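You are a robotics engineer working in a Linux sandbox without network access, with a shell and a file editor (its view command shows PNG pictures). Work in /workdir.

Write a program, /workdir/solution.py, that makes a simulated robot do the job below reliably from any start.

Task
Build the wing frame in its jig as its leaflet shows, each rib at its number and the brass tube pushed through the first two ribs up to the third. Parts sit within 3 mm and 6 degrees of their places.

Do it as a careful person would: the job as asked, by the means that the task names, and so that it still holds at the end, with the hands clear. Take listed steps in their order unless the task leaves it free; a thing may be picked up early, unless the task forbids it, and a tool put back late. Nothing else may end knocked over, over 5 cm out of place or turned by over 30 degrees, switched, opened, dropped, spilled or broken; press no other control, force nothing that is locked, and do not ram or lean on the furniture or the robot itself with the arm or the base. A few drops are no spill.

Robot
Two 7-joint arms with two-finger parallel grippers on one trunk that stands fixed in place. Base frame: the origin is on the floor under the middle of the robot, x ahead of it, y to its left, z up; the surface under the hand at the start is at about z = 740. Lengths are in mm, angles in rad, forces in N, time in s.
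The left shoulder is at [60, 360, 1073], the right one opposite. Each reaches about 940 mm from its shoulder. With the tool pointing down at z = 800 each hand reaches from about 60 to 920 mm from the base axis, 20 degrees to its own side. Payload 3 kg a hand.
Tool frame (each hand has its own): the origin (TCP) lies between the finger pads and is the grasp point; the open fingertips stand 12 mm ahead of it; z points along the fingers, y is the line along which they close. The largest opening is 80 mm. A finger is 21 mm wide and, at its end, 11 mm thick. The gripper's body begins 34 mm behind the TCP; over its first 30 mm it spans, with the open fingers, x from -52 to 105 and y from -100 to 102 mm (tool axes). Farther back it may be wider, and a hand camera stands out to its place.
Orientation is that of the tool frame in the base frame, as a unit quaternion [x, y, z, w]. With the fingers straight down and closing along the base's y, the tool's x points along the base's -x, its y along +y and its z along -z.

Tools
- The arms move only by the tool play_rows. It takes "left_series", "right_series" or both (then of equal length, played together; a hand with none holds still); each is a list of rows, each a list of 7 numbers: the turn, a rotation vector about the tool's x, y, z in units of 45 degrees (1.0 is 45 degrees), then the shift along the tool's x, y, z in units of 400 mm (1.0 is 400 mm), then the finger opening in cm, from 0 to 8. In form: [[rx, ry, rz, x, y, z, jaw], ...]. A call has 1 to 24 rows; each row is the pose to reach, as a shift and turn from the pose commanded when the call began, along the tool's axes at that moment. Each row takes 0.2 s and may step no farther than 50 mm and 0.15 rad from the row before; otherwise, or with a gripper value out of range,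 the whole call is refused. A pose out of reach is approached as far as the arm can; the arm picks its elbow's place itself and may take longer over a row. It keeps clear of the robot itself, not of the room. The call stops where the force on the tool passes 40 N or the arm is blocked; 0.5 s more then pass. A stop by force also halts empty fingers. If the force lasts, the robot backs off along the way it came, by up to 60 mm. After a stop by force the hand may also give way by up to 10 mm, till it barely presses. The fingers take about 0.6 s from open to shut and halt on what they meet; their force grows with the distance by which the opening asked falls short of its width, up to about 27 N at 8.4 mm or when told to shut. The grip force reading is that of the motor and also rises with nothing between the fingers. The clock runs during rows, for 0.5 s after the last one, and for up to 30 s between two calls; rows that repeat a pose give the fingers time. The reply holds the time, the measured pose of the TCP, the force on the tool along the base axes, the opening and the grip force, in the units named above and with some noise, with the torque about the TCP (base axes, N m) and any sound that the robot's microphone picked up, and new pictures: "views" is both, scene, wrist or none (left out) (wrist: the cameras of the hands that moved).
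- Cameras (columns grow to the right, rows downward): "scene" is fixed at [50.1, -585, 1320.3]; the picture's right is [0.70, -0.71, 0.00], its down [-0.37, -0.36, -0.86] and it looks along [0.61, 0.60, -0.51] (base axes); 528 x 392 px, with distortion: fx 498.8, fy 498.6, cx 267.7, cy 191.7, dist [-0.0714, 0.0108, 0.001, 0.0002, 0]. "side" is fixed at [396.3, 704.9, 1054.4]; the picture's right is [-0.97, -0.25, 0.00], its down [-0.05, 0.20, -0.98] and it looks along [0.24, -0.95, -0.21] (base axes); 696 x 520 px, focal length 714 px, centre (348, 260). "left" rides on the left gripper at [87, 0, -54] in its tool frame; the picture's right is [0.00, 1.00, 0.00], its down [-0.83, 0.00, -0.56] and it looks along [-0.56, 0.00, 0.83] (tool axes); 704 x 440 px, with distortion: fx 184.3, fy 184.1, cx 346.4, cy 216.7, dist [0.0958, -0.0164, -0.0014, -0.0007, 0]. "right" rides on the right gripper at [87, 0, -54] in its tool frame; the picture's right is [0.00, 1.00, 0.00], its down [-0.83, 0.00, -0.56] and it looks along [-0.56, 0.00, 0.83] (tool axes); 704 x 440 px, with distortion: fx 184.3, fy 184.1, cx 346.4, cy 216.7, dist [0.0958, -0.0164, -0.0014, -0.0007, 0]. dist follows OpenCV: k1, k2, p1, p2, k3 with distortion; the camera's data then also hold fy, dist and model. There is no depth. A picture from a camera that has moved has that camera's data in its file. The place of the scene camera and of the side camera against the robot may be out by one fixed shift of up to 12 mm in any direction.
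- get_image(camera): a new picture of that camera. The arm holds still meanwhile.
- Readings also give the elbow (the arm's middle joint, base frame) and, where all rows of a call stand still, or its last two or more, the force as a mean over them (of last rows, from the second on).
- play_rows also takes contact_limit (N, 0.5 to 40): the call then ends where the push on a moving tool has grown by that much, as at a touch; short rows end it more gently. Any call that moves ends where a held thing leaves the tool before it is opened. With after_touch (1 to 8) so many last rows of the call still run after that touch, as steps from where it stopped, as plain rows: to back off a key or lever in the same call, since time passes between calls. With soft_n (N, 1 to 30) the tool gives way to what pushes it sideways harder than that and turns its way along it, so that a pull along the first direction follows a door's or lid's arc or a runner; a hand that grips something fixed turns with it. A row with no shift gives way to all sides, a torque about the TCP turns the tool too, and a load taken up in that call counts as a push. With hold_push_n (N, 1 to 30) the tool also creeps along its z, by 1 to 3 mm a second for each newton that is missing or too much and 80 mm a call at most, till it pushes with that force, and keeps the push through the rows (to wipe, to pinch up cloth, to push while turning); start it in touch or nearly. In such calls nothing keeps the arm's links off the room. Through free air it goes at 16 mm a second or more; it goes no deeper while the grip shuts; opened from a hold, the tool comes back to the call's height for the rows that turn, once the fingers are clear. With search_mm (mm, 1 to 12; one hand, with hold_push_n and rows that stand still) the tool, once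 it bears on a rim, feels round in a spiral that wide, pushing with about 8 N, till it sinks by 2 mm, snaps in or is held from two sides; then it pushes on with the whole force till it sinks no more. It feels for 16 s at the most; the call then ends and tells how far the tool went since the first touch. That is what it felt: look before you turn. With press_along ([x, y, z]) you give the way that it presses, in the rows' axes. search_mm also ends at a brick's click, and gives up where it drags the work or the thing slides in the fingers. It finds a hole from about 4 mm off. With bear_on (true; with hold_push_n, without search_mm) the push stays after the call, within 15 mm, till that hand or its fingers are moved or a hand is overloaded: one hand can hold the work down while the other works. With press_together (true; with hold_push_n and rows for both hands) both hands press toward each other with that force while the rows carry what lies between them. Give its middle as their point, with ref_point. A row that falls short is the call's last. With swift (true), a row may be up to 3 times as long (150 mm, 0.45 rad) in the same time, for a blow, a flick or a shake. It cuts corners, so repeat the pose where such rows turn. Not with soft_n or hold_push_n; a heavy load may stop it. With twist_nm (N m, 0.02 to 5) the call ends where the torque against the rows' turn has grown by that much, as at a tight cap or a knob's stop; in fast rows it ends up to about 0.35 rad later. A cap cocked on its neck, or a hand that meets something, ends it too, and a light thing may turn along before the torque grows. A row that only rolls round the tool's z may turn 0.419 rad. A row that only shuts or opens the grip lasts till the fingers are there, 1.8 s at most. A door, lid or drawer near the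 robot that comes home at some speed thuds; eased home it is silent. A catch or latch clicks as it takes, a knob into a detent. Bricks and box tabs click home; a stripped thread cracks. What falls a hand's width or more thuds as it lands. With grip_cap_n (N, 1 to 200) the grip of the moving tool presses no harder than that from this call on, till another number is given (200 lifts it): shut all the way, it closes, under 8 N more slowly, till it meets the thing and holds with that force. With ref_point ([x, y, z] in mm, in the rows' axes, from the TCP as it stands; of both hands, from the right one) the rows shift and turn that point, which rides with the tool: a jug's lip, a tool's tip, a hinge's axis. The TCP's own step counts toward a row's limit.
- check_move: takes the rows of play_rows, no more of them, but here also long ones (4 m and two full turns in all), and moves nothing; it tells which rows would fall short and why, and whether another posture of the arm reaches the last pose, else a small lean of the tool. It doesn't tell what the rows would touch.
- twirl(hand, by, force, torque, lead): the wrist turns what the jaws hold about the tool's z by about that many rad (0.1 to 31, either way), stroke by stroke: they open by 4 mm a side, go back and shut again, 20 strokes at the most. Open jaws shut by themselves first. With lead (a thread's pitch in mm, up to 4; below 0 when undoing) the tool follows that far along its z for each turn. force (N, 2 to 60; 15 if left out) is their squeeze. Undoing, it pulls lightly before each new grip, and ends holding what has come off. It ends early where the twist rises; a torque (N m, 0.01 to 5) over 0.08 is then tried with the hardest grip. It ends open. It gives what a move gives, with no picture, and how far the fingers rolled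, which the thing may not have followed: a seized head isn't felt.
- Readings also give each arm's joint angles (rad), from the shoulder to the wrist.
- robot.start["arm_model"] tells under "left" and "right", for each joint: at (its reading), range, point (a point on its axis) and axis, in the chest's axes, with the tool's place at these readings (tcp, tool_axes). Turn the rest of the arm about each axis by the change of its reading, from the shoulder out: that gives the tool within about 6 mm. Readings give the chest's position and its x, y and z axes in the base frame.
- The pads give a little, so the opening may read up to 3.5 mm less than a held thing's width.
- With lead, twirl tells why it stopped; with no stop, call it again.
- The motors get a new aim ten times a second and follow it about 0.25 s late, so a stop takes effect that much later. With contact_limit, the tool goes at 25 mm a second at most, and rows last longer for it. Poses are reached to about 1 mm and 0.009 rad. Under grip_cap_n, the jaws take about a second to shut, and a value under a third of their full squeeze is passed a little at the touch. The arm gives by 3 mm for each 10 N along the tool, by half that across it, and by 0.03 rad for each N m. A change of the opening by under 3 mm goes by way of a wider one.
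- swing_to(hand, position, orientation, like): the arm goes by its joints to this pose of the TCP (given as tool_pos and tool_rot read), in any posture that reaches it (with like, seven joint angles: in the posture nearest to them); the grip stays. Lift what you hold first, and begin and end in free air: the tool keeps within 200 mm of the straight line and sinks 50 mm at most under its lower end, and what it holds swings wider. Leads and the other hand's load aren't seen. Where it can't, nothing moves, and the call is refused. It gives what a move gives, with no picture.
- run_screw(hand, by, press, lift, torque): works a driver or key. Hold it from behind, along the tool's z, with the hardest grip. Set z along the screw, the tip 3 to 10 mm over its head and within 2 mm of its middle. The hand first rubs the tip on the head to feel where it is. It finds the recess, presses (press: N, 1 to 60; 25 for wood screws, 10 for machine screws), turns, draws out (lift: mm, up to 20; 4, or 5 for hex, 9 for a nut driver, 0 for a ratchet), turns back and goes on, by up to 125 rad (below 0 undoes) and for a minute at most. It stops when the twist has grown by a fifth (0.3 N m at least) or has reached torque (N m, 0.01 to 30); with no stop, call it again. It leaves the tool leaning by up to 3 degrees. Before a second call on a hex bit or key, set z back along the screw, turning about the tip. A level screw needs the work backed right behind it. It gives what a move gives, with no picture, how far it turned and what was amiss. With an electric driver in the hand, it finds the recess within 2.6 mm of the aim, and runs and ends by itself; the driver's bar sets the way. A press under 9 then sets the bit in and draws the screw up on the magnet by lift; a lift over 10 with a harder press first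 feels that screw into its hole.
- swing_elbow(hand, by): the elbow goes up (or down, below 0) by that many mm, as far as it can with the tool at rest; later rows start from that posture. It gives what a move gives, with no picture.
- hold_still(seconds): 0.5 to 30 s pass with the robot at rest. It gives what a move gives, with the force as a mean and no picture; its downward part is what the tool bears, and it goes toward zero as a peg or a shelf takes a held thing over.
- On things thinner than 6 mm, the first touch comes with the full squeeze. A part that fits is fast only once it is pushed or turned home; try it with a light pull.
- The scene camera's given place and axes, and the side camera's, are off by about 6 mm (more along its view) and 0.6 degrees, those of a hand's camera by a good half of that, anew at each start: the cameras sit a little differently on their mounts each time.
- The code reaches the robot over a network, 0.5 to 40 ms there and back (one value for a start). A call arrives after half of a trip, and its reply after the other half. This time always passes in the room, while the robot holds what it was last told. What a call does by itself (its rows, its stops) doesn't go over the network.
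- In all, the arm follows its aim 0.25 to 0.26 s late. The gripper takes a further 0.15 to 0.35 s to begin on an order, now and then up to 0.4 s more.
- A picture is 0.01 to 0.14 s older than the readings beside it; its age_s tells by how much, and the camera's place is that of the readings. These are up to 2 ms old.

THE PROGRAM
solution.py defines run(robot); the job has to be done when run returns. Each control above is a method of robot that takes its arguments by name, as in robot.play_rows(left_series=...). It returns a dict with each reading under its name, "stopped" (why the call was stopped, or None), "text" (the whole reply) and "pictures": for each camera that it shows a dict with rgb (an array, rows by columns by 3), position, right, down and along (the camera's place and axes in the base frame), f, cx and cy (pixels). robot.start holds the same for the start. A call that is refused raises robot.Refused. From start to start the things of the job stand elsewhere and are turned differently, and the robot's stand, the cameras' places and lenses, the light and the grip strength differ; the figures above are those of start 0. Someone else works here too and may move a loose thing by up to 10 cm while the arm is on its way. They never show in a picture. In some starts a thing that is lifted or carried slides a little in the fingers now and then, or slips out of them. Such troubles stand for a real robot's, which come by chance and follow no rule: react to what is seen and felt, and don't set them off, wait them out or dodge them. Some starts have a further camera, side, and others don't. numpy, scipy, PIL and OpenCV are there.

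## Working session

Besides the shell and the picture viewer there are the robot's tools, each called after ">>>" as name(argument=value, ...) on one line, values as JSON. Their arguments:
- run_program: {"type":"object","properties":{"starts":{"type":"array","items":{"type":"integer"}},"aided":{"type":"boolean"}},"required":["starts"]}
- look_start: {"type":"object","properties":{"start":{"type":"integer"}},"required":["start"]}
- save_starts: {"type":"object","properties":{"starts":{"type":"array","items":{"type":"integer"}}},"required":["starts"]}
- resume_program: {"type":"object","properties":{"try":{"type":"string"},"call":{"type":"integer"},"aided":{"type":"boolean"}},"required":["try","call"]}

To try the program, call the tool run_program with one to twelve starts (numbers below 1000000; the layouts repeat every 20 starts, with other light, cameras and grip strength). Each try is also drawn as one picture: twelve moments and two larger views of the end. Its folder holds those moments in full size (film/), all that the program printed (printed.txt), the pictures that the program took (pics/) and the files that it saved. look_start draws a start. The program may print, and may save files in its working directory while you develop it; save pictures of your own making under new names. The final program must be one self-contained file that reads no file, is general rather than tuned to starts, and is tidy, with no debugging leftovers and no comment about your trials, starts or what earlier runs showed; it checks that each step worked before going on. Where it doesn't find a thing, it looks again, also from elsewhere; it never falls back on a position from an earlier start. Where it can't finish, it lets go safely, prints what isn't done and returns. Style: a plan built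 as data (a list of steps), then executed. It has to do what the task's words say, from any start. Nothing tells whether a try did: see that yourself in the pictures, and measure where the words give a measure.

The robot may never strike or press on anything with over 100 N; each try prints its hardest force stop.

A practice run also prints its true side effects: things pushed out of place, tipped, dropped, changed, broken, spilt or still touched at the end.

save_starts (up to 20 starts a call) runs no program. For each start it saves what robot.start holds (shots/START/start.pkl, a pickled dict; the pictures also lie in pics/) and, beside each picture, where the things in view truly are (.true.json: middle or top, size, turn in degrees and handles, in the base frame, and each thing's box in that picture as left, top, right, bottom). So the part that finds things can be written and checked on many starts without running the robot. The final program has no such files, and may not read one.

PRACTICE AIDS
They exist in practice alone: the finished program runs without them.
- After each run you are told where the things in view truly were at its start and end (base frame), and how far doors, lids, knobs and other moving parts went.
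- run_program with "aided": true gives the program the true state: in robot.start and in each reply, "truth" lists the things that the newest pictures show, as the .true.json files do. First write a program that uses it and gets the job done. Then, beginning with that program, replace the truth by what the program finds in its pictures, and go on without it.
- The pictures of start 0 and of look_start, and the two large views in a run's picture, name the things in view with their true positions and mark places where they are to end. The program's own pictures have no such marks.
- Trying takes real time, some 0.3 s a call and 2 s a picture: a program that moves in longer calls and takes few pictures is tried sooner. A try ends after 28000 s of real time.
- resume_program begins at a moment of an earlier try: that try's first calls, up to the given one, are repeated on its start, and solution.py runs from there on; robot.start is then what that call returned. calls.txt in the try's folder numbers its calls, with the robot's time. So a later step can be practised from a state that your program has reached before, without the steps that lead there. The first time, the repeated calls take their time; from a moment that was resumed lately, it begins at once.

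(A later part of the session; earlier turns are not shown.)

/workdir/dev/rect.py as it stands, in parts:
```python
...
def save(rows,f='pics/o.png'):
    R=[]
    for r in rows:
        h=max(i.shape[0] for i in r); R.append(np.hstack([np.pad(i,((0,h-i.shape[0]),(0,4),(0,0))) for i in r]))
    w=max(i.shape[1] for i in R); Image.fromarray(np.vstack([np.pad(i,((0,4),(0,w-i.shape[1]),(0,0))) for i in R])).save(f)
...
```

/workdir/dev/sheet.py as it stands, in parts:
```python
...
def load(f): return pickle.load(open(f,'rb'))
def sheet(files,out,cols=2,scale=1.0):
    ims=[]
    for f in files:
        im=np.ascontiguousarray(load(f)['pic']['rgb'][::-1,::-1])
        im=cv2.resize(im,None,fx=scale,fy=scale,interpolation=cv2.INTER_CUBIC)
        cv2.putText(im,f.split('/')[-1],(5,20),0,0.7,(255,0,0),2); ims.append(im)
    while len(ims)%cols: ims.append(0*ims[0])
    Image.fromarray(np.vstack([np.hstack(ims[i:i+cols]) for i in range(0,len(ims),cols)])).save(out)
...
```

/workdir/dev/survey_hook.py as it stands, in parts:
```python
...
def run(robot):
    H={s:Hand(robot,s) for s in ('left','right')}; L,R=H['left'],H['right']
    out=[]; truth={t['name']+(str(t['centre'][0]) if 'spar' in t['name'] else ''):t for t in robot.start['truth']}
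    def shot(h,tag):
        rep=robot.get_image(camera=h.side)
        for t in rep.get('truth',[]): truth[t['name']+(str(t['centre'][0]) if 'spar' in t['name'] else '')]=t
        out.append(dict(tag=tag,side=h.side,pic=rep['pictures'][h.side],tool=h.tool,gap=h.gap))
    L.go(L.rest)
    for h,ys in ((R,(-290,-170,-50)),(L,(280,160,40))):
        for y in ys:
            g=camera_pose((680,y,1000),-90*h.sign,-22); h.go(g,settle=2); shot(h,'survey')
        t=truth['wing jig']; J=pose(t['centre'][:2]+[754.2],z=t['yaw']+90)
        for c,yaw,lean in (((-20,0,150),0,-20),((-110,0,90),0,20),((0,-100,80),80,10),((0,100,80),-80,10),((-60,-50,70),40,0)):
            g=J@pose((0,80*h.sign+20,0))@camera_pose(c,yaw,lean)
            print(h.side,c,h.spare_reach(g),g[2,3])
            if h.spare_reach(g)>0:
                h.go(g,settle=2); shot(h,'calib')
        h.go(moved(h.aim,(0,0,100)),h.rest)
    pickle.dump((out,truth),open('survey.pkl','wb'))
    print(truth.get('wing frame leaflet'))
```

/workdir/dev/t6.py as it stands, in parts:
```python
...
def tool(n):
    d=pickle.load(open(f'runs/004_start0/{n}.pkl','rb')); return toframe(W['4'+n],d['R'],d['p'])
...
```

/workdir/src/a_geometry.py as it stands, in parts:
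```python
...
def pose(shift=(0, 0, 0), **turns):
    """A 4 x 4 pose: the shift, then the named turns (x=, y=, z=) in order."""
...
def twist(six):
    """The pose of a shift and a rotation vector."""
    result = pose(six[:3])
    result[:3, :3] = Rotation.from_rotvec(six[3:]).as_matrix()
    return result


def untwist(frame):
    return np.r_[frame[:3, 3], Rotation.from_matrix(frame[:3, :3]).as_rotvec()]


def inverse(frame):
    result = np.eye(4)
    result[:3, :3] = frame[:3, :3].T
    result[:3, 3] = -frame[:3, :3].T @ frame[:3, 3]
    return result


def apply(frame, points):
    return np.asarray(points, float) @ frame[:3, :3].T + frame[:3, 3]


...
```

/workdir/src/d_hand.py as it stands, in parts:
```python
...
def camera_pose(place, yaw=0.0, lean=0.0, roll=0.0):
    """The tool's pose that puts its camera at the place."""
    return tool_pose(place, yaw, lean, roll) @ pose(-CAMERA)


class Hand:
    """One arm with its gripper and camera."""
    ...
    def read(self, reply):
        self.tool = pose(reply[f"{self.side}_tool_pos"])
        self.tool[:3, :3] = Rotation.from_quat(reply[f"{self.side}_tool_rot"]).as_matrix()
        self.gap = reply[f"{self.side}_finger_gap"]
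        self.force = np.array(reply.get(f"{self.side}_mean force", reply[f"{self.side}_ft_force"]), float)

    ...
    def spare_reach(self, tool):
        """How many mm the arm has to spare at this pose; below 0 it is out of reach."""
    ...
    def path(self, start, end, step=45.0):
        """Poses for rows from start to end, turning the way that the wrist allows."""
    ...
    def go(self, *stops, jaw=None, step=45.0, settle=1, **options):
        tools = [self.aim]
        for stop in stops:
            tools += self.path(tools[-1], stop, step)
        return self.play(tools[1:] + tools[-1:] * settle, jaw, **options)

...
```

>>> run_program(starts=[16], aided=true)

```text
start 16: the program crashed; ended at 28 s after 17 calls; force stops 0; side effects: wing jig is still touched; picture: runs/008_start16/film.png
truly, at the start (base frame, mm): wing jig middle [639.0, -220.0, 763.0], turned -90.0 degrees; first rib middle [675.0, 54.0, 762.0], turned -1.0 degrees; second rib middle [771.0, 51.0, 762.0], turned -1.0 degrees; third rib middle [611.0, 51.0, 762.0], turned -1.0 degrees; fourth rib middle [707.0, 47.0, 762.0], turned -1.0 degrees; fifth rib middle [579.0, 47.0, 762.0], turned -1.0 degrees; sixth rib middle [739.0, 43.0, 762.0], turned -1.0 degrees; seventh rib middle [643.0, 42.0, 762.0], turned -1.0 degrees; spruce spar middle [800.0, -220.0, 761.0], turned -90.0 degrees; spruce spar middle [823.0, -220.0, 761.0], turned -90.0 degrees; balsa leading edge middle [846.0, -220.0, 763.0], turned -90.0 degrees; balsa trailing edge middle [873.0, -220.0, 761.0], turned -90.0 degrees; brass joiner tube middle [755.0, -282.0, 744.0], turned 86.0 degrees; balsa tip block middle [842.0, 1.0, 750.0], turned -10.0 degrees; rib holder middle [675.0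, 39.0, 749.0], turned -1.0 degrees; blue spares carton middle [610.0, 318.0, 748.0], turned -84.0 degrees
truly, at the end (base frame, mm): wing jig middle [599.0, -255.0, 763.0], turned -37.0 degrees; first rib middle [675.0, 54.0, 762.0], turned -1.0 degrees; second rib middle [771.0, 51.0, 762.0], turned -1.0 degrees; third rib middle [611.0, 51.0, 762.0], turned -1.0 degrees; fourth rib middle [707.0, 47.0, 762.0], turned -1.0 degrees; fifth rib middle [579.0, 47.0, 762.0], turned -1.0 degrees; sixth rib middle [739.0, 43.0, 762.0], turned -1.0 degrees; seventh rib middle [643.0, 42.0, 762.0], turned -1.0 degrees; spruce spar middle [817.0, -153.0, 761.0], turned -88.0 degrees; spruce spar middle [840.0, -152.0, 761.0], turned -88.0 degrees; balsa leading edge middle [863.0, -151.0, 763.0], turned -88.0 degrees; balsa trailing edge middle [890.0, -150.0, 761.0], turned -88.0 degrees; brass joiner tube middle [779.0, -223.0, 744.0], turned 97.0 degrees; balsa tip block middle [843.0, 21.0, 750.0], turned -13.0 degrees; stick holder middle [842.0, -151.0, 751.0], turned -88.0 degrees; yellow flight battery middle [655.0, -520.0, 752.0], turned -86.0 degrees
truly, parts that move: brown mailer right front ear turns from 90 (shut) to 0 (open) degrees: -0 at the start, -0 to -0 on the way, -0 at the end; brown mailer right outer wall turns from 90 (shut) to 0 (open) degrees: -0 at the start, -0 to -0 on the way, -0 at the end
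right (-20, 0, 150) 94.57578821009042 823.7008460082278
right (-110, 0, 90) 170.4381975833079 823.2123509468942
right (0, -100, 80) 201.64346394374314 796.1277727943638
right (0, 100, 80) 191.20193595361798 796.1277727943638
right (-60, -50, 70) 197.0591629732886 770.2
Traceback (most recent call last):
  File "solution.py", line 408, in run
    h.go(g,settle=2); shot(h,'calib')
    ~~~~^^^^^^^^^^^^
  File "solution.py", line 380, in go
    return self.play(tools[1:] + tools[-1:] * settle, jaw, **options)
           ~~~~~~~~~^^^^^^^^^^^^^^^^^^^^^^^^^^^^^^^^^^^^^^^^^^^^^^^^^
  File "solution.py", line 371, in play
    raise Setback(f"the {self.side} hand fell short: {reply['stopped'] or 'out of reach'}")
<run_path>.Setback: the right hand fell short: out of reach
```

```bash
cd /workdir && python - <<'E'
s=open('dev/survey_hook.py').read()
s=s.replace("(((-20,0,150),0,-20),((-110,0,90),0,20),((0,-100,80),80,10),((0,100,80),-80,10),((-60,-50,70),40,0))","(((-20,0,165),0,-20),((-120,0,95),0,20),((-20,-100,110),80,10),((-20,100,110),-80,10),((-70,-50,120),40,0))")
s=s.replace("print(h.side,c,h.spare_reach(g),g[2,3])","assert g[2,3]>815").replace("    print(truth.get('wing frame leaflet'))\n","")
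open('dev/survey_hook.py','w').write(s)
E
cat src/a_geometry.py src/b_models.py src/d_hand.py dev/survey_hook.py > solution.py; rm -rf runs/008*
```

```text
(no output)
```

>>> run_program(starts=[16,13,1], aided=true)

```text
start 16: the program crashed; ended at 54 s after 32 calls; force stops 0; side effects: none; picture: runs/009_start16/film.png
truly, at the start (base frame, mm): wing jig middle [639.0, -220.0, 763.0], turned -90.0 degrees; first rib middle [675.0, 54.0, 762.0], turned -1.0 degrees; second rib middle [771.0, 51.0, 762.0], turned -1.0 degrees; third rib middle [611.0, 51.0, 762.0], turned -1.0 degrees; fourth rib middle [707.0, 47.0, 762.0], turned -1.0 degrees; fifth rib middle [579.0, 47.0, 762.0], turned -1.0 degrees; sixth rib middle [739.0, 43.0, 762.0], turned -1.0 degrees; seventh rib middle [643.0, 42.0, 762.0], turned -1.0 degrees; spruce spar middle [800.0, -220.0, 761.0], turned -90.0 degrees; spruce spar middle [823.0, -220.0, 761.0], turned -90.0 degrees; balsa leading edge middle [846.0, -220.0, 763.0], turned -90.0 degrees; balsa trailing edge middle [873.0, -220.0, 761.0], turned -90.0 degrees; brass joiner tube middle [755.0, -282.0, 744.0], turned 86.0 degrees; balsa tip block middle [842.0, 1.0, 750.0], turned -10.0 degrees; rib holder middle [675.0, 39.0, 749.0], turned -1.0 degrees; blue spares carton middle [610.0, 318.0, 748.0], turned -84.0 degrees
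truly, at the end (base frame, mm): wing jig middle [639.0, -220.0, 763.0], turned -90.0 degrees; first rib middle [675.0, 54.0, 762.0], turned -1.0 degrees; second rib middle [771.0, 51.0, 762.0], turned -1.0 degrees; third rib middle [611.0, 51.0, 762.0], turned -1.0 degrees; fourth rib middle [707.0, 47.0, 762.0], turned -1.0 degrees; fifth rib middle [579.0, 47.0, 762.0], turned -1.0 degrees; sixth rib middle [739.0, 43.0, 762.0], turned -1.0 degrees; seventh rib middle [643.0, 42.0, 762.0], turned -1.0 degrees; spruce spar middle [800.0, -220.0, 761.0], turned -90.0 degrees; spruce spar middle [823.0, -220.0, 761.0], turned -90.0 degrees; balsa leading edge middle [846.0, -220.0, 763.0], turned -90.0 degrees; balsa trailing edge middle [873.0, -220.0, 761.0], turned -90.0 degrees; brass joiner tube middle [755.0, -282.0, 744.0], turned 86.0 degrees; balsa tip block middle [842.0, 1.0, 750.0], turned -10.0 degrees; brown mailer right front ear middle [396.0, 430.0, 741.0], turned to -0.0 degrees (shut 90.0, open 0.0); brown mailer right outer wall middle [475.0, 420.0, 741.0], turned to -0.0 degrees (shut 90.0, open 0.0)
truly, parts that move: brown mailer right front ear turns from 90 (shut) to 0 (open) degrees: -0 at the start, -0 to -0 on the way, -0 at the end; brown mailer right outer wall turns from 90 (shut) to 0 (open) degrees: -0 at the start, -0 to -0 on the way, -0 at the end
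Traceback (most recent call last):
  File "solution.py", line 409, in run
    h.go(moved(h.aim,(0,0,100)),h.rest)
    ~~~~^^^^^^^^^^^^^^^^^^^^^^^^^^^^^^^
  File "solution.py", line 380, in go
    return self.play(tools[1:] + tools[-1:] * settle, jaw, **options)
           ~~~~~~~~~^^^^^^^^^^^^^^^^^^^^^^^^^^^^^^^^^^^^^^^^^^^^^^^^^
  File "solution.py", line 371, in play
    raise Setback(f"the {self.side} hand fell short: {reply['stopped'] or 'out of reach'}")
<run_path>.Setback: the left hand fell short: out of reach

start 13: the program ran to its end; ended at 55 s after 34 calls; force stops 0; side effects: none; picture: runs/009_start13/film.png
truly, at the start (base frame, mm): wing jig middle [589.0, -170.0, 763.0], turned -90.0 degrees; first rib middle [620.0, 157.0, 762.0], turned 0.0 degrees; second rib middle [716.0, 155.0, 762.0], turned 0.0 degrees; third rib middle [556.0, 152.0, 762.0], turned 0.0 degrees; fourth rib middle [652.0, 151.0, 762.0], turned 0.0 degrees; fifth rib middle [524.0, 148.0, 762.0], turned 0.0 degrees; sixth rib middle [684.0, 147.0, 762.0], turned 0.0 degrees; seventh rib middle [588.0, 144.0, 762.0], turned 0.0 degrees; spruce spar middle [750.0, -170.0, 761.0], turned -90.0 degrees; spruce spar middle [773.0, -170.0, 761.0], turned -90.0 degrees; balsa leading edge middle [796.0, -170.0, 763.0], turned -90.0 degrees; balsa trailing edge middle [823.0, -170.0, 761.0], turned -90.0 degrees; brass joiner tube middle [714.0, -96.0, 754.0], turned -104.0 degrees; balsa tip block middle [770.0, 46.0, 750.0], turned -5.0 degrees; blue spares carton middle [560.0, 367.0, 748.0], turned -84.0 degrees; red spares carton middle [635.0, 363.0, 748.0], turned -95.0 degrees
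truly, at the end (base frame, mm): wing jig middle [589.0, -170.0, 763.0], turned -90.0 degrees; first rib middle [620.0, 157.0, 762.0], turned 0.0 degrees; second rib middle [716.0, 155.0, 762.0], turned 0.0 degrees; third rib middle [556.0, 152.0, 762.0], turned 0.0 degrees; fourth rib middle [652.0, 151.0, 762.0], turned 0.0 degrees; fifth rib middle [524.0, 148.0, 762.0], turned 0.0 degrees; sixth rib middle [684.0, 147.0, 762.0], turned 0.0 degrees; seventh rib middle [588.0, 144.0, 762.0], turned 0.0 degrees; spruce spar middle [750.0, -170.0, 761.0], turned -90.0 degrees; spruce spar middle [773.0, -170.0, 761.0], turned -90.0 degrees; balsa leading edge middle [796.0, -170.0, 763.0], turned -90.0 degrees; balsa trailing edge middle [823.0, -170.0, 761.0], turned -90.0 degrees; brass joiner tube middle [714.0, -96.0, 754.0], turned -104.0 degrees; balsa tip block middle [770.0, 46.0, 750.0], turned -5.0 degrees; brown mailer right outer wall middle [425.0, 470.0, 741.0], turned to -0.0 degrees (shut 90.0, open 0.0); brown mailer right wall top middle [425.0, 438.0, 741.0], turned to -0.0 degrees (shut 90.0, open 0.0)
truly, parts that move: brown mailer right outer wall turns from 90 (shut) to 0 (open) degrees: -0 at the start, -0 to -0 on the way, -0 at the end; brown mailer right wall top turns from 90 (shut) to 0 (open) degrees: -0 at the start, -0 to -0 on the way, -0 at the end

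start 1: the program crashed; ended at 36 s after 22 calls; force stops 0; side effects: none; picture: runs/009_start1/film.png
truly, at the start (base frame, mm): wing jig middle [639.0, -70.0, 763.0], turned -90.0 degrees; first rib middle [638.0, 231.0, 762.0], turned -8.0 degrees; second rib middle [733.0, 216.0, 762.0], turned -8.0 degrees; third rib middle [574.0, 236.0, 762.0], turned -8.0 degrees; fourth rib middle [669.0, 221.0, 762.0], turned -8.0 degrees; fifth rib middle [542.0, 237.0, 762.0], turned -8.0 degrees; sixth rib middle [700.0, 212.0, 762.0], turned -8.0 degrees; seventh rib middle [605.0, 224.0, 762.0], turned -8.0 degrees; spruce spar middle [800.0, -70.0, 761.0], turned -90.0 degrees; spruce spar middle [823.0, -70.0, 761.0], turned -90.0 degrees; balsa leading edge middle [846.0, -70.0, 763.0], turned -90.0 degrees; balsa trailing edge middle [873.0, -70.0, 761.0], turned -90.0 degrees; brass joiner tube middle [755.0, -15.0, 744.0], turned 91.0 degrees; balsa tip block middle [823.0, 250.0, 750.0], turned 17.0 degrees; rib holder middle [636.0, 216.0, 749.0], turned -8.0 degrees; brass nose weight middle [580.0, -370.0, 752.0], turned -90.0 degrees
truly, at the end (base frame, mm): wing jig middle [639.0, -70.0, 763.0], turned -90.0 degrees; first rib middle [638.0, 231.0, 762.0], turned -8.0 degrees; second rib middle [733.0, 216.0, 762.0], turned -8.0 degrees; third rib middle [574.0, 236.0, 762.0], turned -8.0 degrees; fourth rib middle [669.0, 221.0, 762.0], turned -8.0 degrees; fifth rib middle [542.0, 237.0, 762.0], turned -8.0 degrees; sixth rib middle [700.0, 212.0, 762.0], turned -8.0 degrees; seventh rib middle [605.0, 224.0, 762.0], turned -8.0 degrees; spruce spar middle [800.0, -70.0, 761.0], turned -90.0 degrees; spruce spar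 middle [823.0, -70.0, 761.0], turned -90.0 degrees; balsa leading edge middle [846.0, -70.0, 763.0], turned -90.0 degrees; balsa trailing edge middle [873.0, -70.0, 761.0], turned -90.0 degrees; brass joiner tube middle [755.0, -15.0, 744.0], turned 91.0 degrees; balsa tip block middle [823.0, 250.0, 750.0], turned 17.0 degrees; rib holder middle [636.0, 216.0, 749.0], turned -8.0 degrees; stick holder middle [825.0, -70.0, 751.0], turned -90.0 degrees
truly, parts that move: brown mailer right inner wall turns from 90 (shut) to 0 (open) degrees: -0 at the start, -0 to -0 on the way, -0 at the end; brown mailer right wall top turns from 90 (shut) to 0 (open) degrees: -0 at the start, -0 to -0 on the way, -0 at the end
Traceback (most recent call last):
  File "solution.py", line 402, in run
    g=camera_pose((680,y,1000),-90*h.sign,-22); h.go(g,settle=2); shot(h,'survey')
                                                ~~~~^^^^^^^^^^^^
  File "solution.py", line 380, in go
    return self.play(tools[1:] + tools[-1:] * settle, jaw, **options)
           ~~~~~~~~~^^^^^^^^^^^^^^^^^^^^^^^^^^^^^^^^^^^^^^^^^^^^^^^^^
  File "solution.py", line 371, in play
    raise Setback(f"the {self.side} hand fell short: {reply['stopped'] or 'out of reach'}")
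<run_path>.Setback: the left hand fell short: out of reach
```

View /workdir/pics/sheet.png

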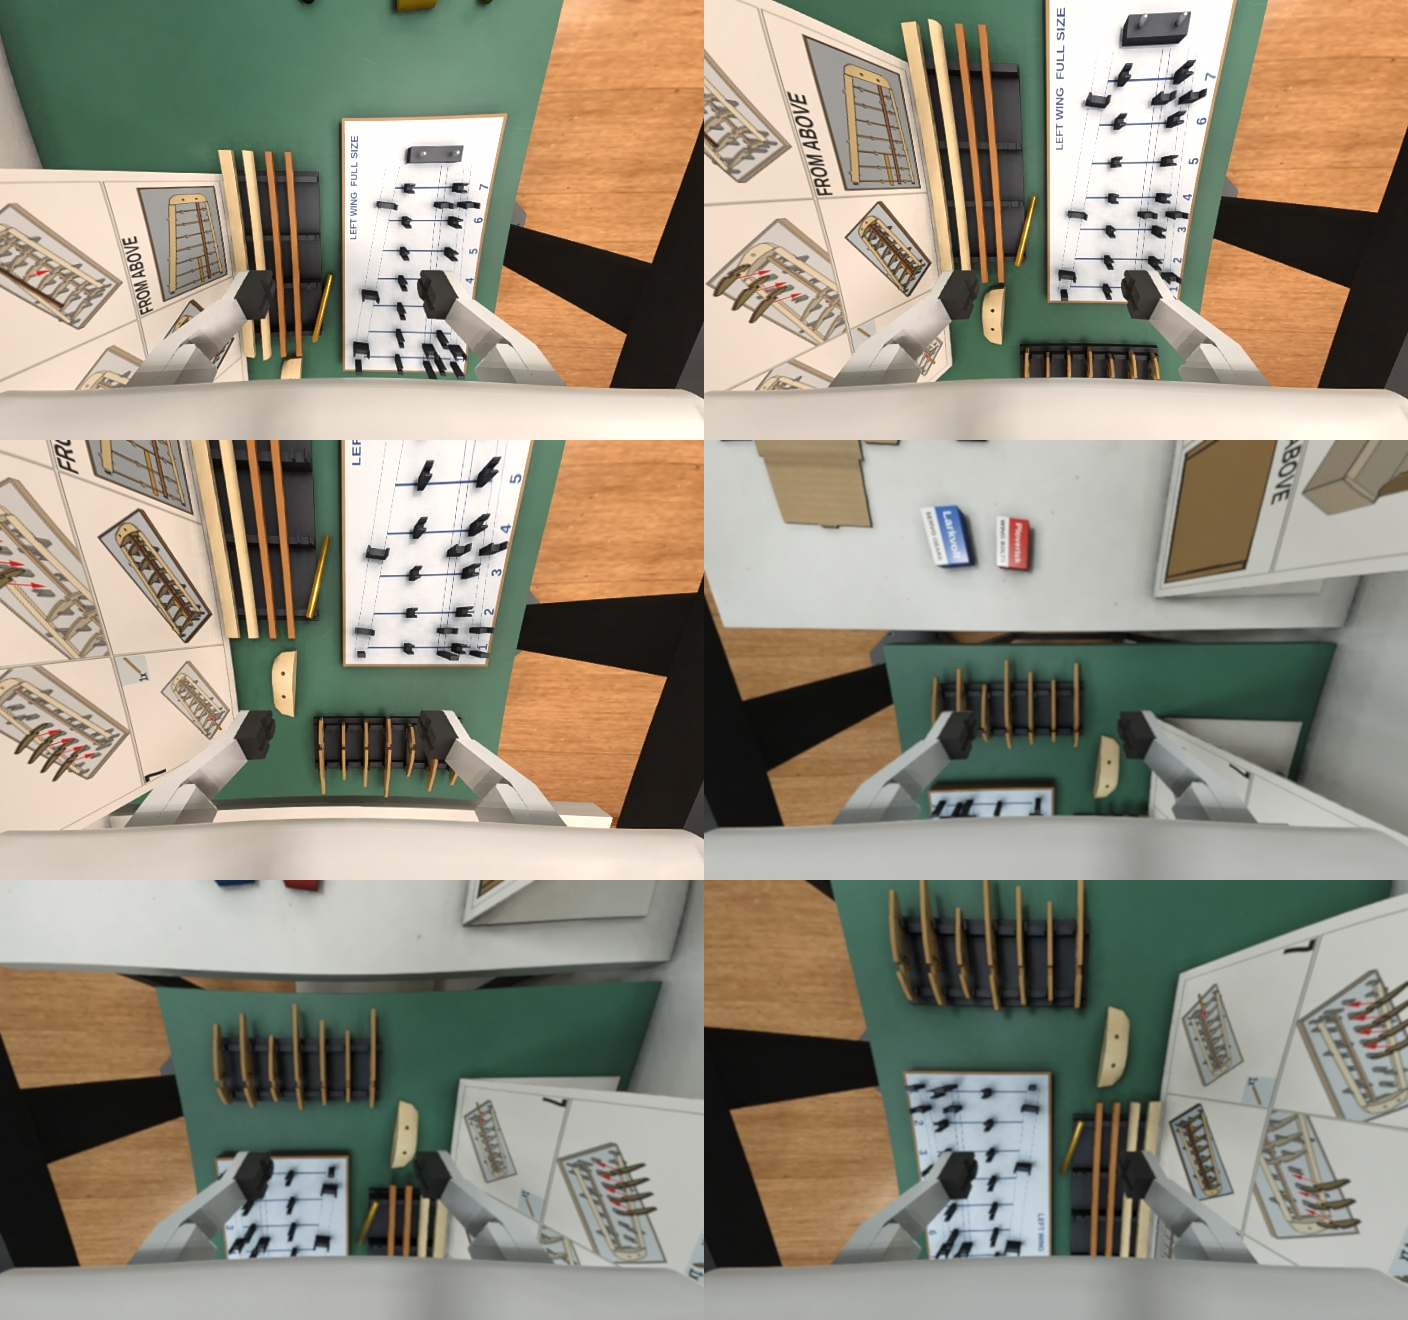

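```bash
cd /workdir && cat > dev/h2.py <<'E'

np.set_printoptions(precision=2,suppress=True)
def run(robot):
    L=Hand(robot,'left')
    print(L.tool[:3,3])
    def chk(gs):
        steps=[untwist(inverse(L.aim)@t) for t in gs]
        r=robot.check_move(left_series=[[*map(float, s[3:] / (np.pi / 4)), *map(float, s[:3] / 400), 8] for s in steps]); print({k:v for k,v in r.items()})
    orig=robot.play_rows
    def pr(**k):
        r=orig(**k); print(r['left_joint angles'],r['left_tool_pos'],r['text'][:300] if 'short' in r['text'] else ''); return r
    L.robot=type('R',(),dict(play_rows=staticmethod(pr)))
    chk([camera_pose((680,280,1000),-90,-22)]); chk([camera_pose((680,280,1000),-90,-22),camera_pose((880,40,1000),-90,-22)])
    for y in (280,160,40):
        g=camera_pose((680,y,1000),-90,-22); print(y,L.spare_reach(g),g[:3,3])
        try: L.go(g,settle=2)
        except Setback as e: print(e, untwist(inverse(g)@L.tool))
E
cat src/a_geometry.py src/b_models.py src/d_hand.py dev/h2.py > solution.py; tail -6 runs/009_start1/calls.txt
```

```text
17 27.0 s play_rows
18 27.0 s get_image
19 31.1 s play_rows
20 34.9 s play_rows
21 34.9 s get_image
22 36.4 s play_rows
```

>>> resume_program(try="runs/009_start1", call=19, aided=true)

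```text
start 1: the program ran to its end; ended at 38 s after 5 calls; force stops 0; side effects: none; picture: runs/010_start1/film.png
truly, at the start (base frame, mm): wing jig middle [639.0, -70.0, 763.0], turned -90.0 degrees; first rib middle [638.0, 231.0, 762.0], turned -8.0 degrees; second rib middle [733.0, 216.0, 762.0], turned -8.0 degrees; third rib middle [574.0, 236.0, 762.0], turned -8.0 degrees; fourth rib middle [669.0, 221.0, 762.0], turned -8.0 degrees; fifth rib middle [542.0, 237.0, 762.0], turned -8.0 degrees; sixth rib middle [700.0, 212.0, 762.0], turned -8.0 degrees; seventh rib middle [605.0, 224.0, 762.0], turned -8.0 degrees; spruce spar middle [800.0, -70.0, 761.0], turned -90.0 degrees; spruce spar middle [823.0, -70.0, 761.0], turned -90.0 degrees; balsa leading edge middle [846.0, -70.0, 763.0], turned -90.0 degrees; balsa trailing edge middle [873.0, -70.0, 761.0], turned -90.0 degrees; brass joiner tube middle [755.0, -15.0, 744.0], turned 91.0 degrees; balsa tip block middle [823.0, 250.0, 750.0], turned 17.0 degrees; rib holder middle [636.0, 216.0, 749.0], turned -8.0 degrees; brass nose weight middle [580.0, -370.0, 752.0], turned -90.0 degrees
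truly, at the end (base frame, mm): wing jig middle [639.0, -70.0, 763.0], turned -90.0 degrees; first rib middle [638.0, 231.0, 762.0], turned -8.0 degrees; second rib middle [733.0, 216.0, 762.0], turned -8.0 degrees; third rib middle [574.0, 236.0, 762.0], turned -8.0 degrees; fourth rib middle [669.0, 221.0, 762.0], turned -8.0 degrees; fifth rib middle [542.0, 237.0, 762.0], turned -8.0 degrees; sixth rib middle [700.0, 212.0, 762.0], turned -8.0 degrees; seventh rib middle [605.0, 224.0, 762.0], turned -8.0 degrees; spruce spar middle [800.0, -70.0, 761.0], turned -90.0 degrees; spruce spar middle [823.0, -70.0, 761.0], turned -90.0 degrees; balsa leading edge middle [846.0, -70.0, 763.0], turned -90.0 degrees; balsa trailing edge middle [873.0, -70.0, 761.0], turned -90.0 degrees; brass joiner tube middle [755.0, -15.0, 744.0], turned 91.0 degrees; balsa tip block middle [823.0, 250.0, 750.0], turned 17.0 degrees; stick holder middle [825.0, -70.0, 751.0], turned -90.0 degrees; green outer wing middle [580.0, -513.0, 763.0], turned -90.0 degrees
truly, parts that move: brown mailer right inner wall turns from 90 (shut) to 0 (open) degrees: -0 at the start, -0 to -0 on the way, -0 at the end; brown mailer right wall top turns from 90 (shut) to 0 (open) degrees: -0 at the start, -0 to -0 on the way, -0 at the end
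: [4.0, 124.0, 20.0], 'yaw': -8.0, 'tilt': 0, 'foot_top_z': [752.0, 772.0]}, {'name': 'third rib', 'centre': [574.0, 236.0, 762.0], 'size': [4.0, 116.0, 20.0], 'yaw': -8.0, 'tilt': 0, 'foot_top_z': [752.0, 772.0]}, {'name': 'fourth rib', 'centre': [669.0, 221.0, 762.0], 'size': [4.0, 108.0, 20.0], 'yaw': -8.0, 'tilt': 0, 'foot_top_z': [752.0, 772.0]}, {'name': 'fifth rib', 'centre': [542.0, 237.0, 762.0], 'size': [4.0, 100.0, 20.0], 'yaw': -8.0, 'tilt': 0, 'foot_top_z': [752.0, 772.0]}, {'name': 'sixth rib', 'centre': [700.0, 212.0, 762.0], 'size': [4.0, 92.0, 20.0], 'yaw': -8.0, 'tilt': 0, 'foot_top_z': [752.0, 772.0]}, {'name': 'seventh rib', 'centre': [605.0, 224.0, 762.0], 'size': [4.0, 84.0, 20.0], 'yaw': -8.0, 'tilt': 0, 'foot_top_z': [752.0, 772.0]}, {'name': 'spruce spar', 'centre': [800.0, -70.0, 761.0], 'size': [294.0, 8.0, 6.0], 'yaw': -90.0, 'tilt': 0, 'foot_top_z': [758.0, 764.0]}, {'name': 'spruce spar', 'centre': [823.0, -70.0, 761.0], 'size': [294.0, 8.0, 6.0], 'yaw': -90.0, 'tilt': 0, 'foot_top_z': [758.0, 764.0]}, {'name': 'balsa leading edge', 'centre': [846.0, -70.0, 763.0], 'size': [294.0, 8.0, 10.0], 'yaw': -90.0, 'tilt': 0, 'foot_top_z': [758.0, 768.0]}, {'name': 'balsa trailing edge', 'centre': [873.0, -70.0, 761.0], 'size': [294.0, 16.0, 6.0], 'yaw': -90.0, 'tilt': 0, 'foot_top_z': [758.0, 763.0]}, {'name': 'brass joiner tube', 'centre': [755.0, -15.0, 744.0], 'size': [100.0, 8.0, 8.0], 'yaw': 91.0, 'tilt': 0, 'foot_top_z': [740.0, 748.0]}, {'name': 'balsa tip block', 'centre': [823.0, 250.0, 750.0], 'size': [30.0, 103.0, 20.0], 'yaw': 17.0, 'tilt': 0, 'foot_top_z': [740.0, 760.0]}, {'name': 'brown mailer right inner wall', 'centre': [475.0, 506.0, 741.0], 'handles': [[475.0, 485.0, 741.0]], 'moves': 'turns', 'axis': [-1.0, 0.0, 0.0], 'pivot': [475.0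, 535.0, 741.0], 'now': -0.0, 'shut_open': [90.0, 0.0]}, {'name': 'brown mailer right wall top', 'centre': [475.0, 538.0, 741.0], 'moves': 'turns', 'axis': [-1.0, 0.0, 0.0], 'pivot': [475.0, 541.0, 741.0], 'now': -0.0, 'shut_open': [90.0, 0.0]}], 'pictures': {}}
280 138.22934871159305 [680.   219.56 917.34]
[0.262, 0.504, 0.047, 1.765, -0.452, 1.04, -1.0] [680.3, 223.4, 915.9] 
160 88.32213067418388 [680.    99.56 917.34]
[0.4, 0.668, 0.099, 1.482, -0.428, 1.213, -0.89] [686.6, 101.2, 916.7] 
the left hand fell short: out of reach [ 1.28  6.6   1.21  0.    0.   -0.  ]
40 22.772279449630332 [680.   -20.44 917.34]
[0.557, 0.899, 0.129, 1.082, -0.408, 1.422, -0.806] [676.1, -21.3, 915.8]
```

```bash
cd /workdir && cat > dev/h2.py <<'E'

np.set_printoptions(precision=2,suppress=True)
def run(robot):
    L=Hand(robot,'left')
    def rows(gs): return [[*map(float, s[3:] / (np.pi / 4)), *map(float, s[:3] / 400), 8] for s in [untwist(inverse(L.aim)@t) for t in gs]]
    def chk(gs):
        r=robot.check_move(left_series=rows(gs)); print(r['text'][:500],[k for k in r])
    chk([camera_pose((680,280,1000),-90,-22)]); chk([camera_pose((680,280,1000),-90,-22),camera_pose((880,40,1000),-90,-22)])
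    for y in (280,160,40,280):
        g=camera_pose((680,y,1000),-90,-22)
        r=robot.play_rows(left_series=rows(L.path(L.aim,g))); L.aim=g; L.read(r); print(y,L.tool[:3,3]-g[:3,3],r['left_joint angles'],r['time'])
        for i in range(3):
            r=robot.hold_still(seconds=.5) if y!=160 else robot.play_rows(left_series=rows([g,g])); L.read(r); print('   ',L.tool[:3,3]-g[:3,3],r['left_joint angles'],r['time'])
E
cat src/a_geometry.py src/b_models.py src/d_hand.py dev/h2.py > solution.py
```

```text
(no output)
```

>>> resume_program(try="runs/009_start1", call=19)

```text
start 1: the program ran to its end; ended at 50 s after 18 calls; force stops 0; side effects: none; picture: runs/011_start1/film.png
truly, at the start (base frame, mm): wing jig middle [639.0, -70.0, 763.0], turned -90.0 degrees; first rib middle [638.0, 231.0, 762.0], turned -8.0 degrees; second rib middle [733.0, 216.0, 762.0], turned -8.0 degrees; third rib middle [574.0, 236.0, 762.0], turned -8.0 degrees; fourth rib middle [669.0, 221.0, 762.0], turned -8.0 degrees; fifth rib middle [542.0, 237.0, 762.0], turned -8.0 degrees; sixth rib middle [700.0, 212.0, 762.0], turned -8.0 degrees; seventh rib middle [605.0, 224.0, 762.0], turned -8.0 degrees; spruce spar middle [800.0, -70.0, 761.0], turned -90.0 degrees; spruce spar middle [823.0, -70.0, 761.0], turned -90.0 degrees; balsa leading edge middle [846.0, -70.0, 763.0], turned -90.0 degrees; balsa trailing edge middle [873.0, -70.0, 761.0], turned -90.0 degrees; brass joiner tube middle [755.0, -15.0, 744.0], turned 91.0 degrees; balsa tip block middle [823.0, 250.0, 750.0], turned 17.0 degrees; rib holder middle [636.0, 216.0, 749.0], turned -8.0 degrees; brass nose weight middle [580.0, -370.0, 752.0], turned -90.0 degrees
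truly, at the end (base frame, mm): wing jig middle [639.0, -70.0, 763.0], turned -90.0 degrees; first rib middle [638.0, 231.0, 762.0], turned -8.0 degrees; second rib middle [733.0, 216.0, 762.0], turned -8.0 degrees; third rib middle [574.0, 236.0, 762.0], turned -8.0 degrees; fourth rib middle [669.0, 221.0, 762.0], turned -8.0 degrees; fifth rib middle [542.0, 237.0, 762.0], turned -8.0 degrees; sixth rib middle [700.0, 212.0, 762.0], turned -8.0 degrees; seventh rib middle [605.0, 224.0, 762.0], turned -8.0 degrees; spruce spar middle [800.0, -70.0, 761.0], turned -90.0 degrees; spruce spar middle [823.0, -70.0, 761.0], turned -90.0 degrees; balsa leading edge middle [846.0, -70.0, 763.0], turned -90.0 degrees; balsa trailing edge middle [873.0, -70.0, 761.0], turned -90.0 degrees; brass joiner tube middle [755.0, -15.0, 744.0], turned 91.0 degrees; balsa tip block middle [823.0, 250.0, 750.0], turned 17.0 degrees; rib holder middle [636.0, 216.0, 749.0], turned -8.0 degrees; green outer wing middle [580.0, -513.0, 763.0], turned -90.0 degrees
truly, parts that move: brown mailer right inner wall turns from 90 (shut) to 0 (open) degrees: -0 at the start, -0 to -0 on the way, -0 at the end; brown mailer right wall top turns from 90 (shut) to 0 (open) degrees: -0 at the start, -0 to -0 on the way, -0 at the end
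every row is in reach ['stopped', 'text', 'every row is in reach', 'pictures']
left hand would fall short: row 2 (row 2: the arm is stretched; short by 146.0 mm and 0.0 rad; no clear posture reaches the last pose from here) ['stopped', 'text', 'left hand would fall short', 'pictures']
280 [ 0.4   3.24 -1.94] [0.264, 0.506, 0.047, 1.765, -0.452, 1.04, -0.998] 34.6
    [ 0.2   3.74 -1.64] [0.262, 0.506, 0.047, 1.765, -0.452, 1.042, -1.0] 35.6
    [ 0.2   3.74 -1.64] [0.262, 0.506, 0.047, 1.765, -0.452, 1.042, -1.0] 36.6
    [ 0.2   3.74 -1.64] [0.262, 0.506, 0.047, 1.765, -0.452, 1.042, -1.0] 37.6
160 [ 6.9   2.64 -0.54] [0.398, 0.67, 0.099, 1.482, -0.428, 1.215, -0.89] 38.7
    [ 6.7   2.94 -1.24] [0.398, 0.668, 0.099, 1.485, -0.428, 1.211, -0.89] 39.6
    [ 6.7   2.94 -1.14] [0.398, 0.668, 0.099, 1.485, -0.428, 1.211, -0.89] 40.6
    [ 6.7   2.94 -1.24] [0.398, 0.668, 0.099, 1.485, -0.428, 1.211, -0.89] 41.5
40 [ 6.6   4.34 -0.64] [0.552, 0.929, 0.124, 1.026, -0.407, 1.443, -0.826] 42.6
    [ 6.1   3.44 -1.04] [0.552, 0.929, 0.124, 1.03, -0.407, 1.442, -0.826] 43.6
    [ 6.2   3.44 -1.04] [0.552, 0.929, 0.124, 1.03, -0.407, 1.442, -0.826] 44.6
    [ 6.2   3.44 -1.04] [0.552, 0.929, 0.124, 1.03, -0.407, 1.442, -0.826] 45.6
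280 [1.7  3.74 0.46] [0.251, 0.506, 0.059, 1.758, -0.456, 1.047, -1.0] 47.3
    [1.6  3.94 0.66] [0.253, 0.506, 0.059, 1.758, -0.457, 1.049, -0.998] 48.4
    [1.6  3.94 0.66] [0.253, 0.506, 0.059, 1.758, -0.457, 1.049, -0.998] 49.4
    [1.6  3.94 0.66] [0.253, 0.506, 0.059, 1.758, -0.457, 1.049, -0.998] 50.4
```

```bash
cd /workdir && cat runs/011_start1/printed.txt | cut -c1-400 | head -12
```

```text
every row is in reach ['stopped', 'text', 'every row is in reach', 'pictures']
left hand would fall short: row 2 (row 2: the arm is stretched; short by 146.0 mm and 0.0 rad; no clear posture reaches the last pose from here) ['stopped', 'text', 'left hand would fall short', 'pictures']
280 [ 0.4   3.24 -1.94] [0.264, 0.506, 0.047, 1.765, -0.452, 1.04, -0.998] 34.6
    [ 0.2   3.74 -1.64] [0.262, 0.506, 0.047, 1.765, -0.452, 1.042, -1.0] 35.6
    [ 0.2   3.74 -1.64] [0.262, 0.506, 0.047, 1.765, -0.452, 1.042, -1.0] 36.6
    [ 0.2   3.74 -1.64] [0.262, 0.506, 0.047, 1.765, -0.452, 1.042, -1.0] 37.6
160 [ 6.9   2.64 -0.54] [0.398, 0.67, 0.099, 1.482, -0.428, 1.215, -0.89] 38.7
    [ 6.7   2.94 -1.24] [0.398, 0.668, 0.099, 1.485, -0.428, 1.211, -0.89] 39.6
    [ 6.7   2.94 -1.14] [0.398, 0.668, 0.099, 1.485, -0.428, 1.211, -0.89] 40.6
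    [ 6.7   2.94 -1.24] [0.398, 0.668, 0.099, 1.485, -0.428, 1.211, -0.89] 41.5
40 [ 6.6   4.34 -0.64] [0.552, 0.929, 0.124, 1.026, -0.407, 1.443, -0.826] 42.6
    [ 6.1   3.44 -1.04] [0.552, 0.929, 0.124, 1.03, -0.407, 1.442, -0.826] 43.6
```

```bash
cd /workdir && cat > dev/h2.py <<'E'

np.set_printoptions(precision=1,suppress=True)
def run(robot):
    L=Hand(robot,'left'); print(L.tool[:3,3])
    def rows(gs): return [[*map(float, s[3:] / (np.pi / 4)), *map(float, s[:3] / 400), 8] for s in [untwist(inverse(L.aim)@t) for t in gs]]
    for y,step in ((280,20),(260,20),(240,20),(200,10),(160,10),(280,10),(160,45),(280,45),(160,25),(280,25),(160,45),(160.1,45)):
        g=camera_pose((680,y,1000),-90,-22); P=L.path(L.aim,g,step)
        for i in range(0,len(P),20):
            r=robot.play_rows(left_series=rows(P[i:i+20])); L.aim=P[i:i+20][-1]
        L.read(r); print(y,step,L.tool[:3,3]-g[:3,3],untwist(L.tool@inverse(g))[3:]*573,r['left_joint angles'],r['time'],[k for k in r if not k.startswith(('left_','right','chest'))][3:])
E
cat src/a_geometry.py src/b_models.py src/d_hand.py dev/h2.py > solution.py
```

```text
(no output)
```

>>> resume_program(try="runs/009_start1", call=19)

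```text
start 1: the program ran to its end; ended at 50 s after 12 calls; force stops 0; side effects: none; picture: runs/012_start1/film.png
truly, at the start (base frame, mm): wing jig middle [639.0, -70.0, 763.0], turned -90.0 degrees; first rib middle [638.0, 231.0, 762.0], turned -8.0 degrees; second rib middle [733.0, 216.0, 762.0], turned -8.0 degrees; third rib middle [574.0, 236.0, 762.0], turned -8.0 degrees; fourth rib middle [669.0, 221.0, 762.0], turned -8.0 degrees; fifth rib middle [542.0, 237.0, 762.0], turned -8.0 degrees; sixth rib middle [700.0, 212.0, 762.0], turned -8.0 degrees; seventh rib middle [605.0, 224.0, 762.0], turned -8.0 degrees; spruce spar middle [800.0, -70.0, 761.0], turned -90.0 degrees; spruce spar middle [823.0, -70.0, 761.0], turned -90.0 degrees; balsa leading edge middle [846.0, -70.0, 763.0], turned -90.0 degrees; balsa trailing edge middle [873.0, -70.0, 761.0], turned -90.0 degrees; brass joiner tube middle [755.0, -15.0, 744.0], turned 91.0 degrees; balsa tip block middle [823.0, 250.0, 750.0], turned 17.0 degrees; rib holder middle [636.0, 216.0, 749.0], turned -8.0 degrees; brass nose weight middle [580.0, -370.0, 752.0], turned -90.0 degrees
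truly, at the end (base frame, mm): wing jig middle [639.0, -70.0, 763.0], turned -90.0 degrees; first rib middle [638.0, 231.0, 762.0], turned -8.0 degrees; second rib middle [733.0, 216.0, 762.0], turned -8.0 degrees; third rib middle [574.0, 236.0, 762.0], turned -8.0 degrees; fourth rib middle [669.0, 221.0, 762.0], turned -8.0 degrees; fifth rib middle [542.0, 237.0, 762.0], turned -8.0 degrees; sixth rib middle [700.0, 212.0, 762.0], turned -8.0 degrees; seventh rib middle [605.0, 224.0, 762.0], turned -8.0 degrees; spruce spar middle [800.0, -70.0, 761.0], turned -90.0 degrees; spruce spar middle [823.0, -70.0, 761.0], turned -90.0 degrees; balsa leading edge middle [846.0, -70.0, 763.0], turned -90.0 degrees; balsa trailing edge middle [873.0, -70.0, 761.0], turned -90.0 degrees; brass joiner tube middle [755.0, -15.0, 744.0], turned 91.0 degrees; balsa tip block middle [823.0, 250.0, 750.0], turned 17.0 degrees; rib holder middle [636.0, 216.0, 749.0], turned -8.0 degrees; stick holder middle [825.0, -70.0, 751.0], turned -90.0 degrees
truly, parts that move: brown mailer right inner wall turns from 90 (shut) to 0 (open) degrees: -0 at the start, -0 to -0 on the way, -0 at the end; brown mailer right wall top turns from 90 (shut) to 0 (open) degrees: -0 at the start, -0 to -0 on the way, -0 at the end
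[ 428.5  468.  1009.8]
280 20 [ 2.2  3.3 -1.2] [1.  2.1 2.1] [0.264, 0.513, 0.047, 1.751, -0.452, 1.051, -1.002] 35.5 ["left joints allow a turn about the tool's z of", 'pictures']
260 20 [ 3.1  1.8 -1.2] [1.  0.5 1.7] [0.288, 0.534, 0.058, 1.714, -0.447, 1.077, -0.977] 36.4 ["left joints allow a turn about the tool's z of", 'pictures']
240 20 [ 2.8  2.8 -0.4] [1.  0.5 1.7] [0.309, 0.552, 0.066, 1.682, -0.443, 1.1, -0.956] 37.3 ["left joints allow a turn about the tool's z of", 'pictures']
200 10 [ 2.2  3.1 -1.5] [1.  0.5 1.7] [0.354, 0.6, 0.084, 1.604, -0.436, 1.148, -0.918] 38.8 ["left joints allow a turn about the tool's z of", 'pictures']
160 10 [ 1.4  2.4 -1.5] [1.  0.5 1.7] [0.401, 0.656, 0.099, 1.506, -0.428, 1.208, -0.881] 40.2 ["left joints allow a turn about the tool's z of", 'pictures']
280 10 [ 1.3  3.5 -0.4] [0.2 1.3 1.9] [0.258, 0.508, 0.054, 1.758, -0.456, 1.049, -0.998] 43.1 ["left joints allow a turn about the tool's z of", 'pictures']
160 45 [-0.5  3.8  1.9] [1.7 1.  3.5] [0.394, 0.646, 0.106, 1.517, -0.433, 1.21, -0.878] 44.2 ["left joints allow a turn about the tool's z of", 'pictures']
280 45 [-0.4  0.5  4.6] [ 0.2 -1.6 -0.3] [0.255, 0.497, 0.063, 1.763, -0.457, 1.052, -0.997] 45.3 ["left joints allow a turn about the tool's z of", 'pictures']
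160 25 [0.8 2.5 1.1] [ 1.9 -0.2  0.8] [0.391, 0.651, 0.113, 1.51, -0.438, 1.21, -0.878] 46.9 ["left joints allow a turn about the tool's z of", 'pictures']
280 25 [ 3.   2.3 -0.7] [ 0.2  0.  -0. ] [0.246, 0.513, 0.068, 1.751, -0.464, 1.051, -0.995] 48.4 ["left joints allow a turn about the tool's z of", 'pictures']
160 45 [-0.5  4.7  0.2] [ 1.7 -0.3  1.6] [0.384, 0.646, 0.119, 1.522, -0.443, 1.204, -0.874] 49.5 ["left joints allow a turn about the tool's z of", 'pictures']
160.1 45 [-0.6  3.7 -0.2] [1.  0.5 1.7] [0.384, 0.646, 0.119, 1.522, -0.442, 1.203, -0.876] 50.2 ["left joints allow a turn about the tool's z of", 'pictures']
```

```bash
cd /workdir && cat runs/009_start1/pics/004_right.json; ls runs/009_start1/pics | tr '\n' ' '; cat > src/c_vision.py <<'E'


# ---------------------------------------------------------------- vision

class View:
    """One picture of a hand's camera."""

    def __init__(self, hand, picture):
        self.hand, self.opening = hand, int(round(hand.gap))
        self.rgb = np.asarray(picture["rgb"], np.float32)
        self.focal = np.array([picture["f"], picture.get("fy", picture["f"])])
        self.centre = np.array([picture["cx"], picture["cy"]])
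        self.dist = picture.get("dist", np.zeros(5))
        self.given = pose(picture["position"])
        self.given[:3, :3] = np.transpose([picture["right"], picture["down"], picture["along"]])
        self.tool = hand.tool

    @property
    def frame(self):
        return self.given @ self.hand.mount_error

    def project(self, points):
        """The pixels of base-frame points; those out of the lens's range land far outside."""
        local = apply(inverse(self.frame), points)
        x, y = np.moveaxis(local[..., :2] / np.maximum(local[..., 2:], 1e-3), -1, 0)
        k1, k2, p1, p2, k3 = self.dist
        r2 = np.minimum(x * x + y * y, 4.5)
        gain = 1 + r2 * (k1 + r2 * (k2 + r2 * k3))
        bent = (x * gain + 2 * p1 * x * y + p2 * (r2 + 2 * x * x), y * gain + p1 * (r2 + 2 * y * y) + 2 * p2 * x * y)
        return np.stack(bent, -1) * self.focal + self.centre

    def usable(self, pixels):
        """Whether the pixels lie in the picture, clear of the gripper's body."""
        return np.all((pixels > 6) & (pixels < (self.rgb.shape[1] - 7, self.rgb.shape[0] - 66)), axis=-1)

    @functools.cached_property
    def classes(self):
        """How much each pixel looks like wood, dark plastic, paper and the mat; white is the gripper's body."""
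        white = np.median(self.rgb[-40:-5, 200:-200], axis=(0, 1))
        rgb = cv2.GaussianBlur(self.rgb, (0, 0), 0.6) / white
        level = rgb.mean(2)
        red, green, blue = np.moveaxis(rgb / (level[..., None] + 0.05), -1, 0)
        wood = ramp(red - blue, 0.12, 0.26) * ramp(red - green, -0.08, -0.02)
        mat = ramp(green - red, 0.1, 0.22)
        plain = np.clip(1 - wood - mat, 0, 1)
        light = ramp(level, 0.45, 0.65)
        return np.dstack([wood, plain * (1 - light), plain * light, mat]).astype(np.float32)


def ramp(values, low, high):
    return np.clip((values - low) / (high - low), 0, 1)
E
cat > dev/off.py <<'E'
import sys,json,glob,os,pickle,types,time
import numpy as np, cv2
from PIL import Image
np.set_printoptions(precision=2,suppress=True,linewidth=170)
def src(chunks='abcde'):
    return ''.join(open(f).read() for f in sorted(glob.glob('/workdir/src/*.py')) if os.path.basename(f)[0] in chunks)
def mod(chunks='abcdefgh'):
    m=types.ModuleType('sol'); sys.modules['sol']=m; open('/tmp/sol.py','w').write(src(chunks)); exec(compile(src(chunks),'/tmp/sol.py','exec'),m.__dict__); return m
MOUNT=None
def views(S,run,hands=None,gap=80):
    hands=hands or {s:types.SimpleNamespace(side=s,gap=gap,tool=None,mount_error=np.eye(4)) for s in ('left','right')}
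    M=S.twist(np.array([87,0,-53.4,-0.467,-0.468,1.519])); out=[]
    for f in sorted(glob.glob(run+'/pics/*.png')):
        n=os.path.basename(f)[:-4]; side=n.split('_')[1]
        if side not in hands or n.startswith('000'): continue
        p=json.load(open(f[:-4]+'.json')); p['rgb']=np.array(Image.open(f).convert('RGB'))
        v=S.View(hands[side],p); v.tool=v.given@S.inverse(M); v.name=n; out.append(v)
    return out
def grid(ims,cols,f='/workdir/pics/sheet.png'):
    ims=[np.clip(i,0,255).astype(np.uint8) for i in ims]; h=max(i.shape[0] for i in ims); w=max(i.shape[1] for i in ims)
    ims=[np.pad(i,((0,h+2-i.shape[0]),(0,w+2-i.shape[1]),(0,0))) for i in ims]
    while len(ims)%cols: ims.append(0*ims[0])
    Image.fromarray(np.vstack([np.hstack(ims[i:i+cols]) for i in range(0,len(ims),cols)])).save(f)
E
cat > dev/t12.py <<'E'
from off import *
S=mod('abc')
ims=[]
PAL=np.array([[255,160,0],[40,40,160],[255,255,255],[0,110,0]])
for s in range(20):
    st=pickle.load(open(f'shots/{s}/start.pkl','rb'))
    for side in ('right','left'):
        v=S.View(types.SimpleNamespace(gap=80,tool=None),st['pictures'][side])
        if side=='right' and s in (0,3,5,7,9,11,13,16,17) or side=='left' and s in (2,13,18):
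            ims+=[cv2.resize(v.rgb,None,fx=.5,fy=.5,interpolation=cv2.INTER_AREA),cv2.resize(v.classes@PAL.astype(np.float32),None,fx=.5,fy=.5,interpolation=cv2.INTER_AREA)]
grid(ims,4)
E
python dev/t12.py
```

```text
{"position": [679.9, -290.2, 997.8], "right": [-1.0, 0.0026, 0.0013], "down": [0.0028, 0.9775, 0.211], "along": [-0.0008, 0.211, -0.9775], "f": 184.3, "cx": 346.4, "cy": 216.7, "fy": 184.1, "dist": [0.0958, -0.0164, -0.0014, -0.0007, 0], "model": "radial", "age_s": 0.032}000_left.json 000_left.png 000_right.json 000_right.png 000_scene.json 000_scene.png 000_side.json 000_side.png 004_right.json 004_right.png 006_right.json 006_right.png 008_right.json 008_right.png 011_right.json 011_right.png 013_right.json 013_right.png 016_right.json 016_right.png 020_right.json 020_right.png 022_right.json 022_right.png 026_left.json 026_left.png 
```

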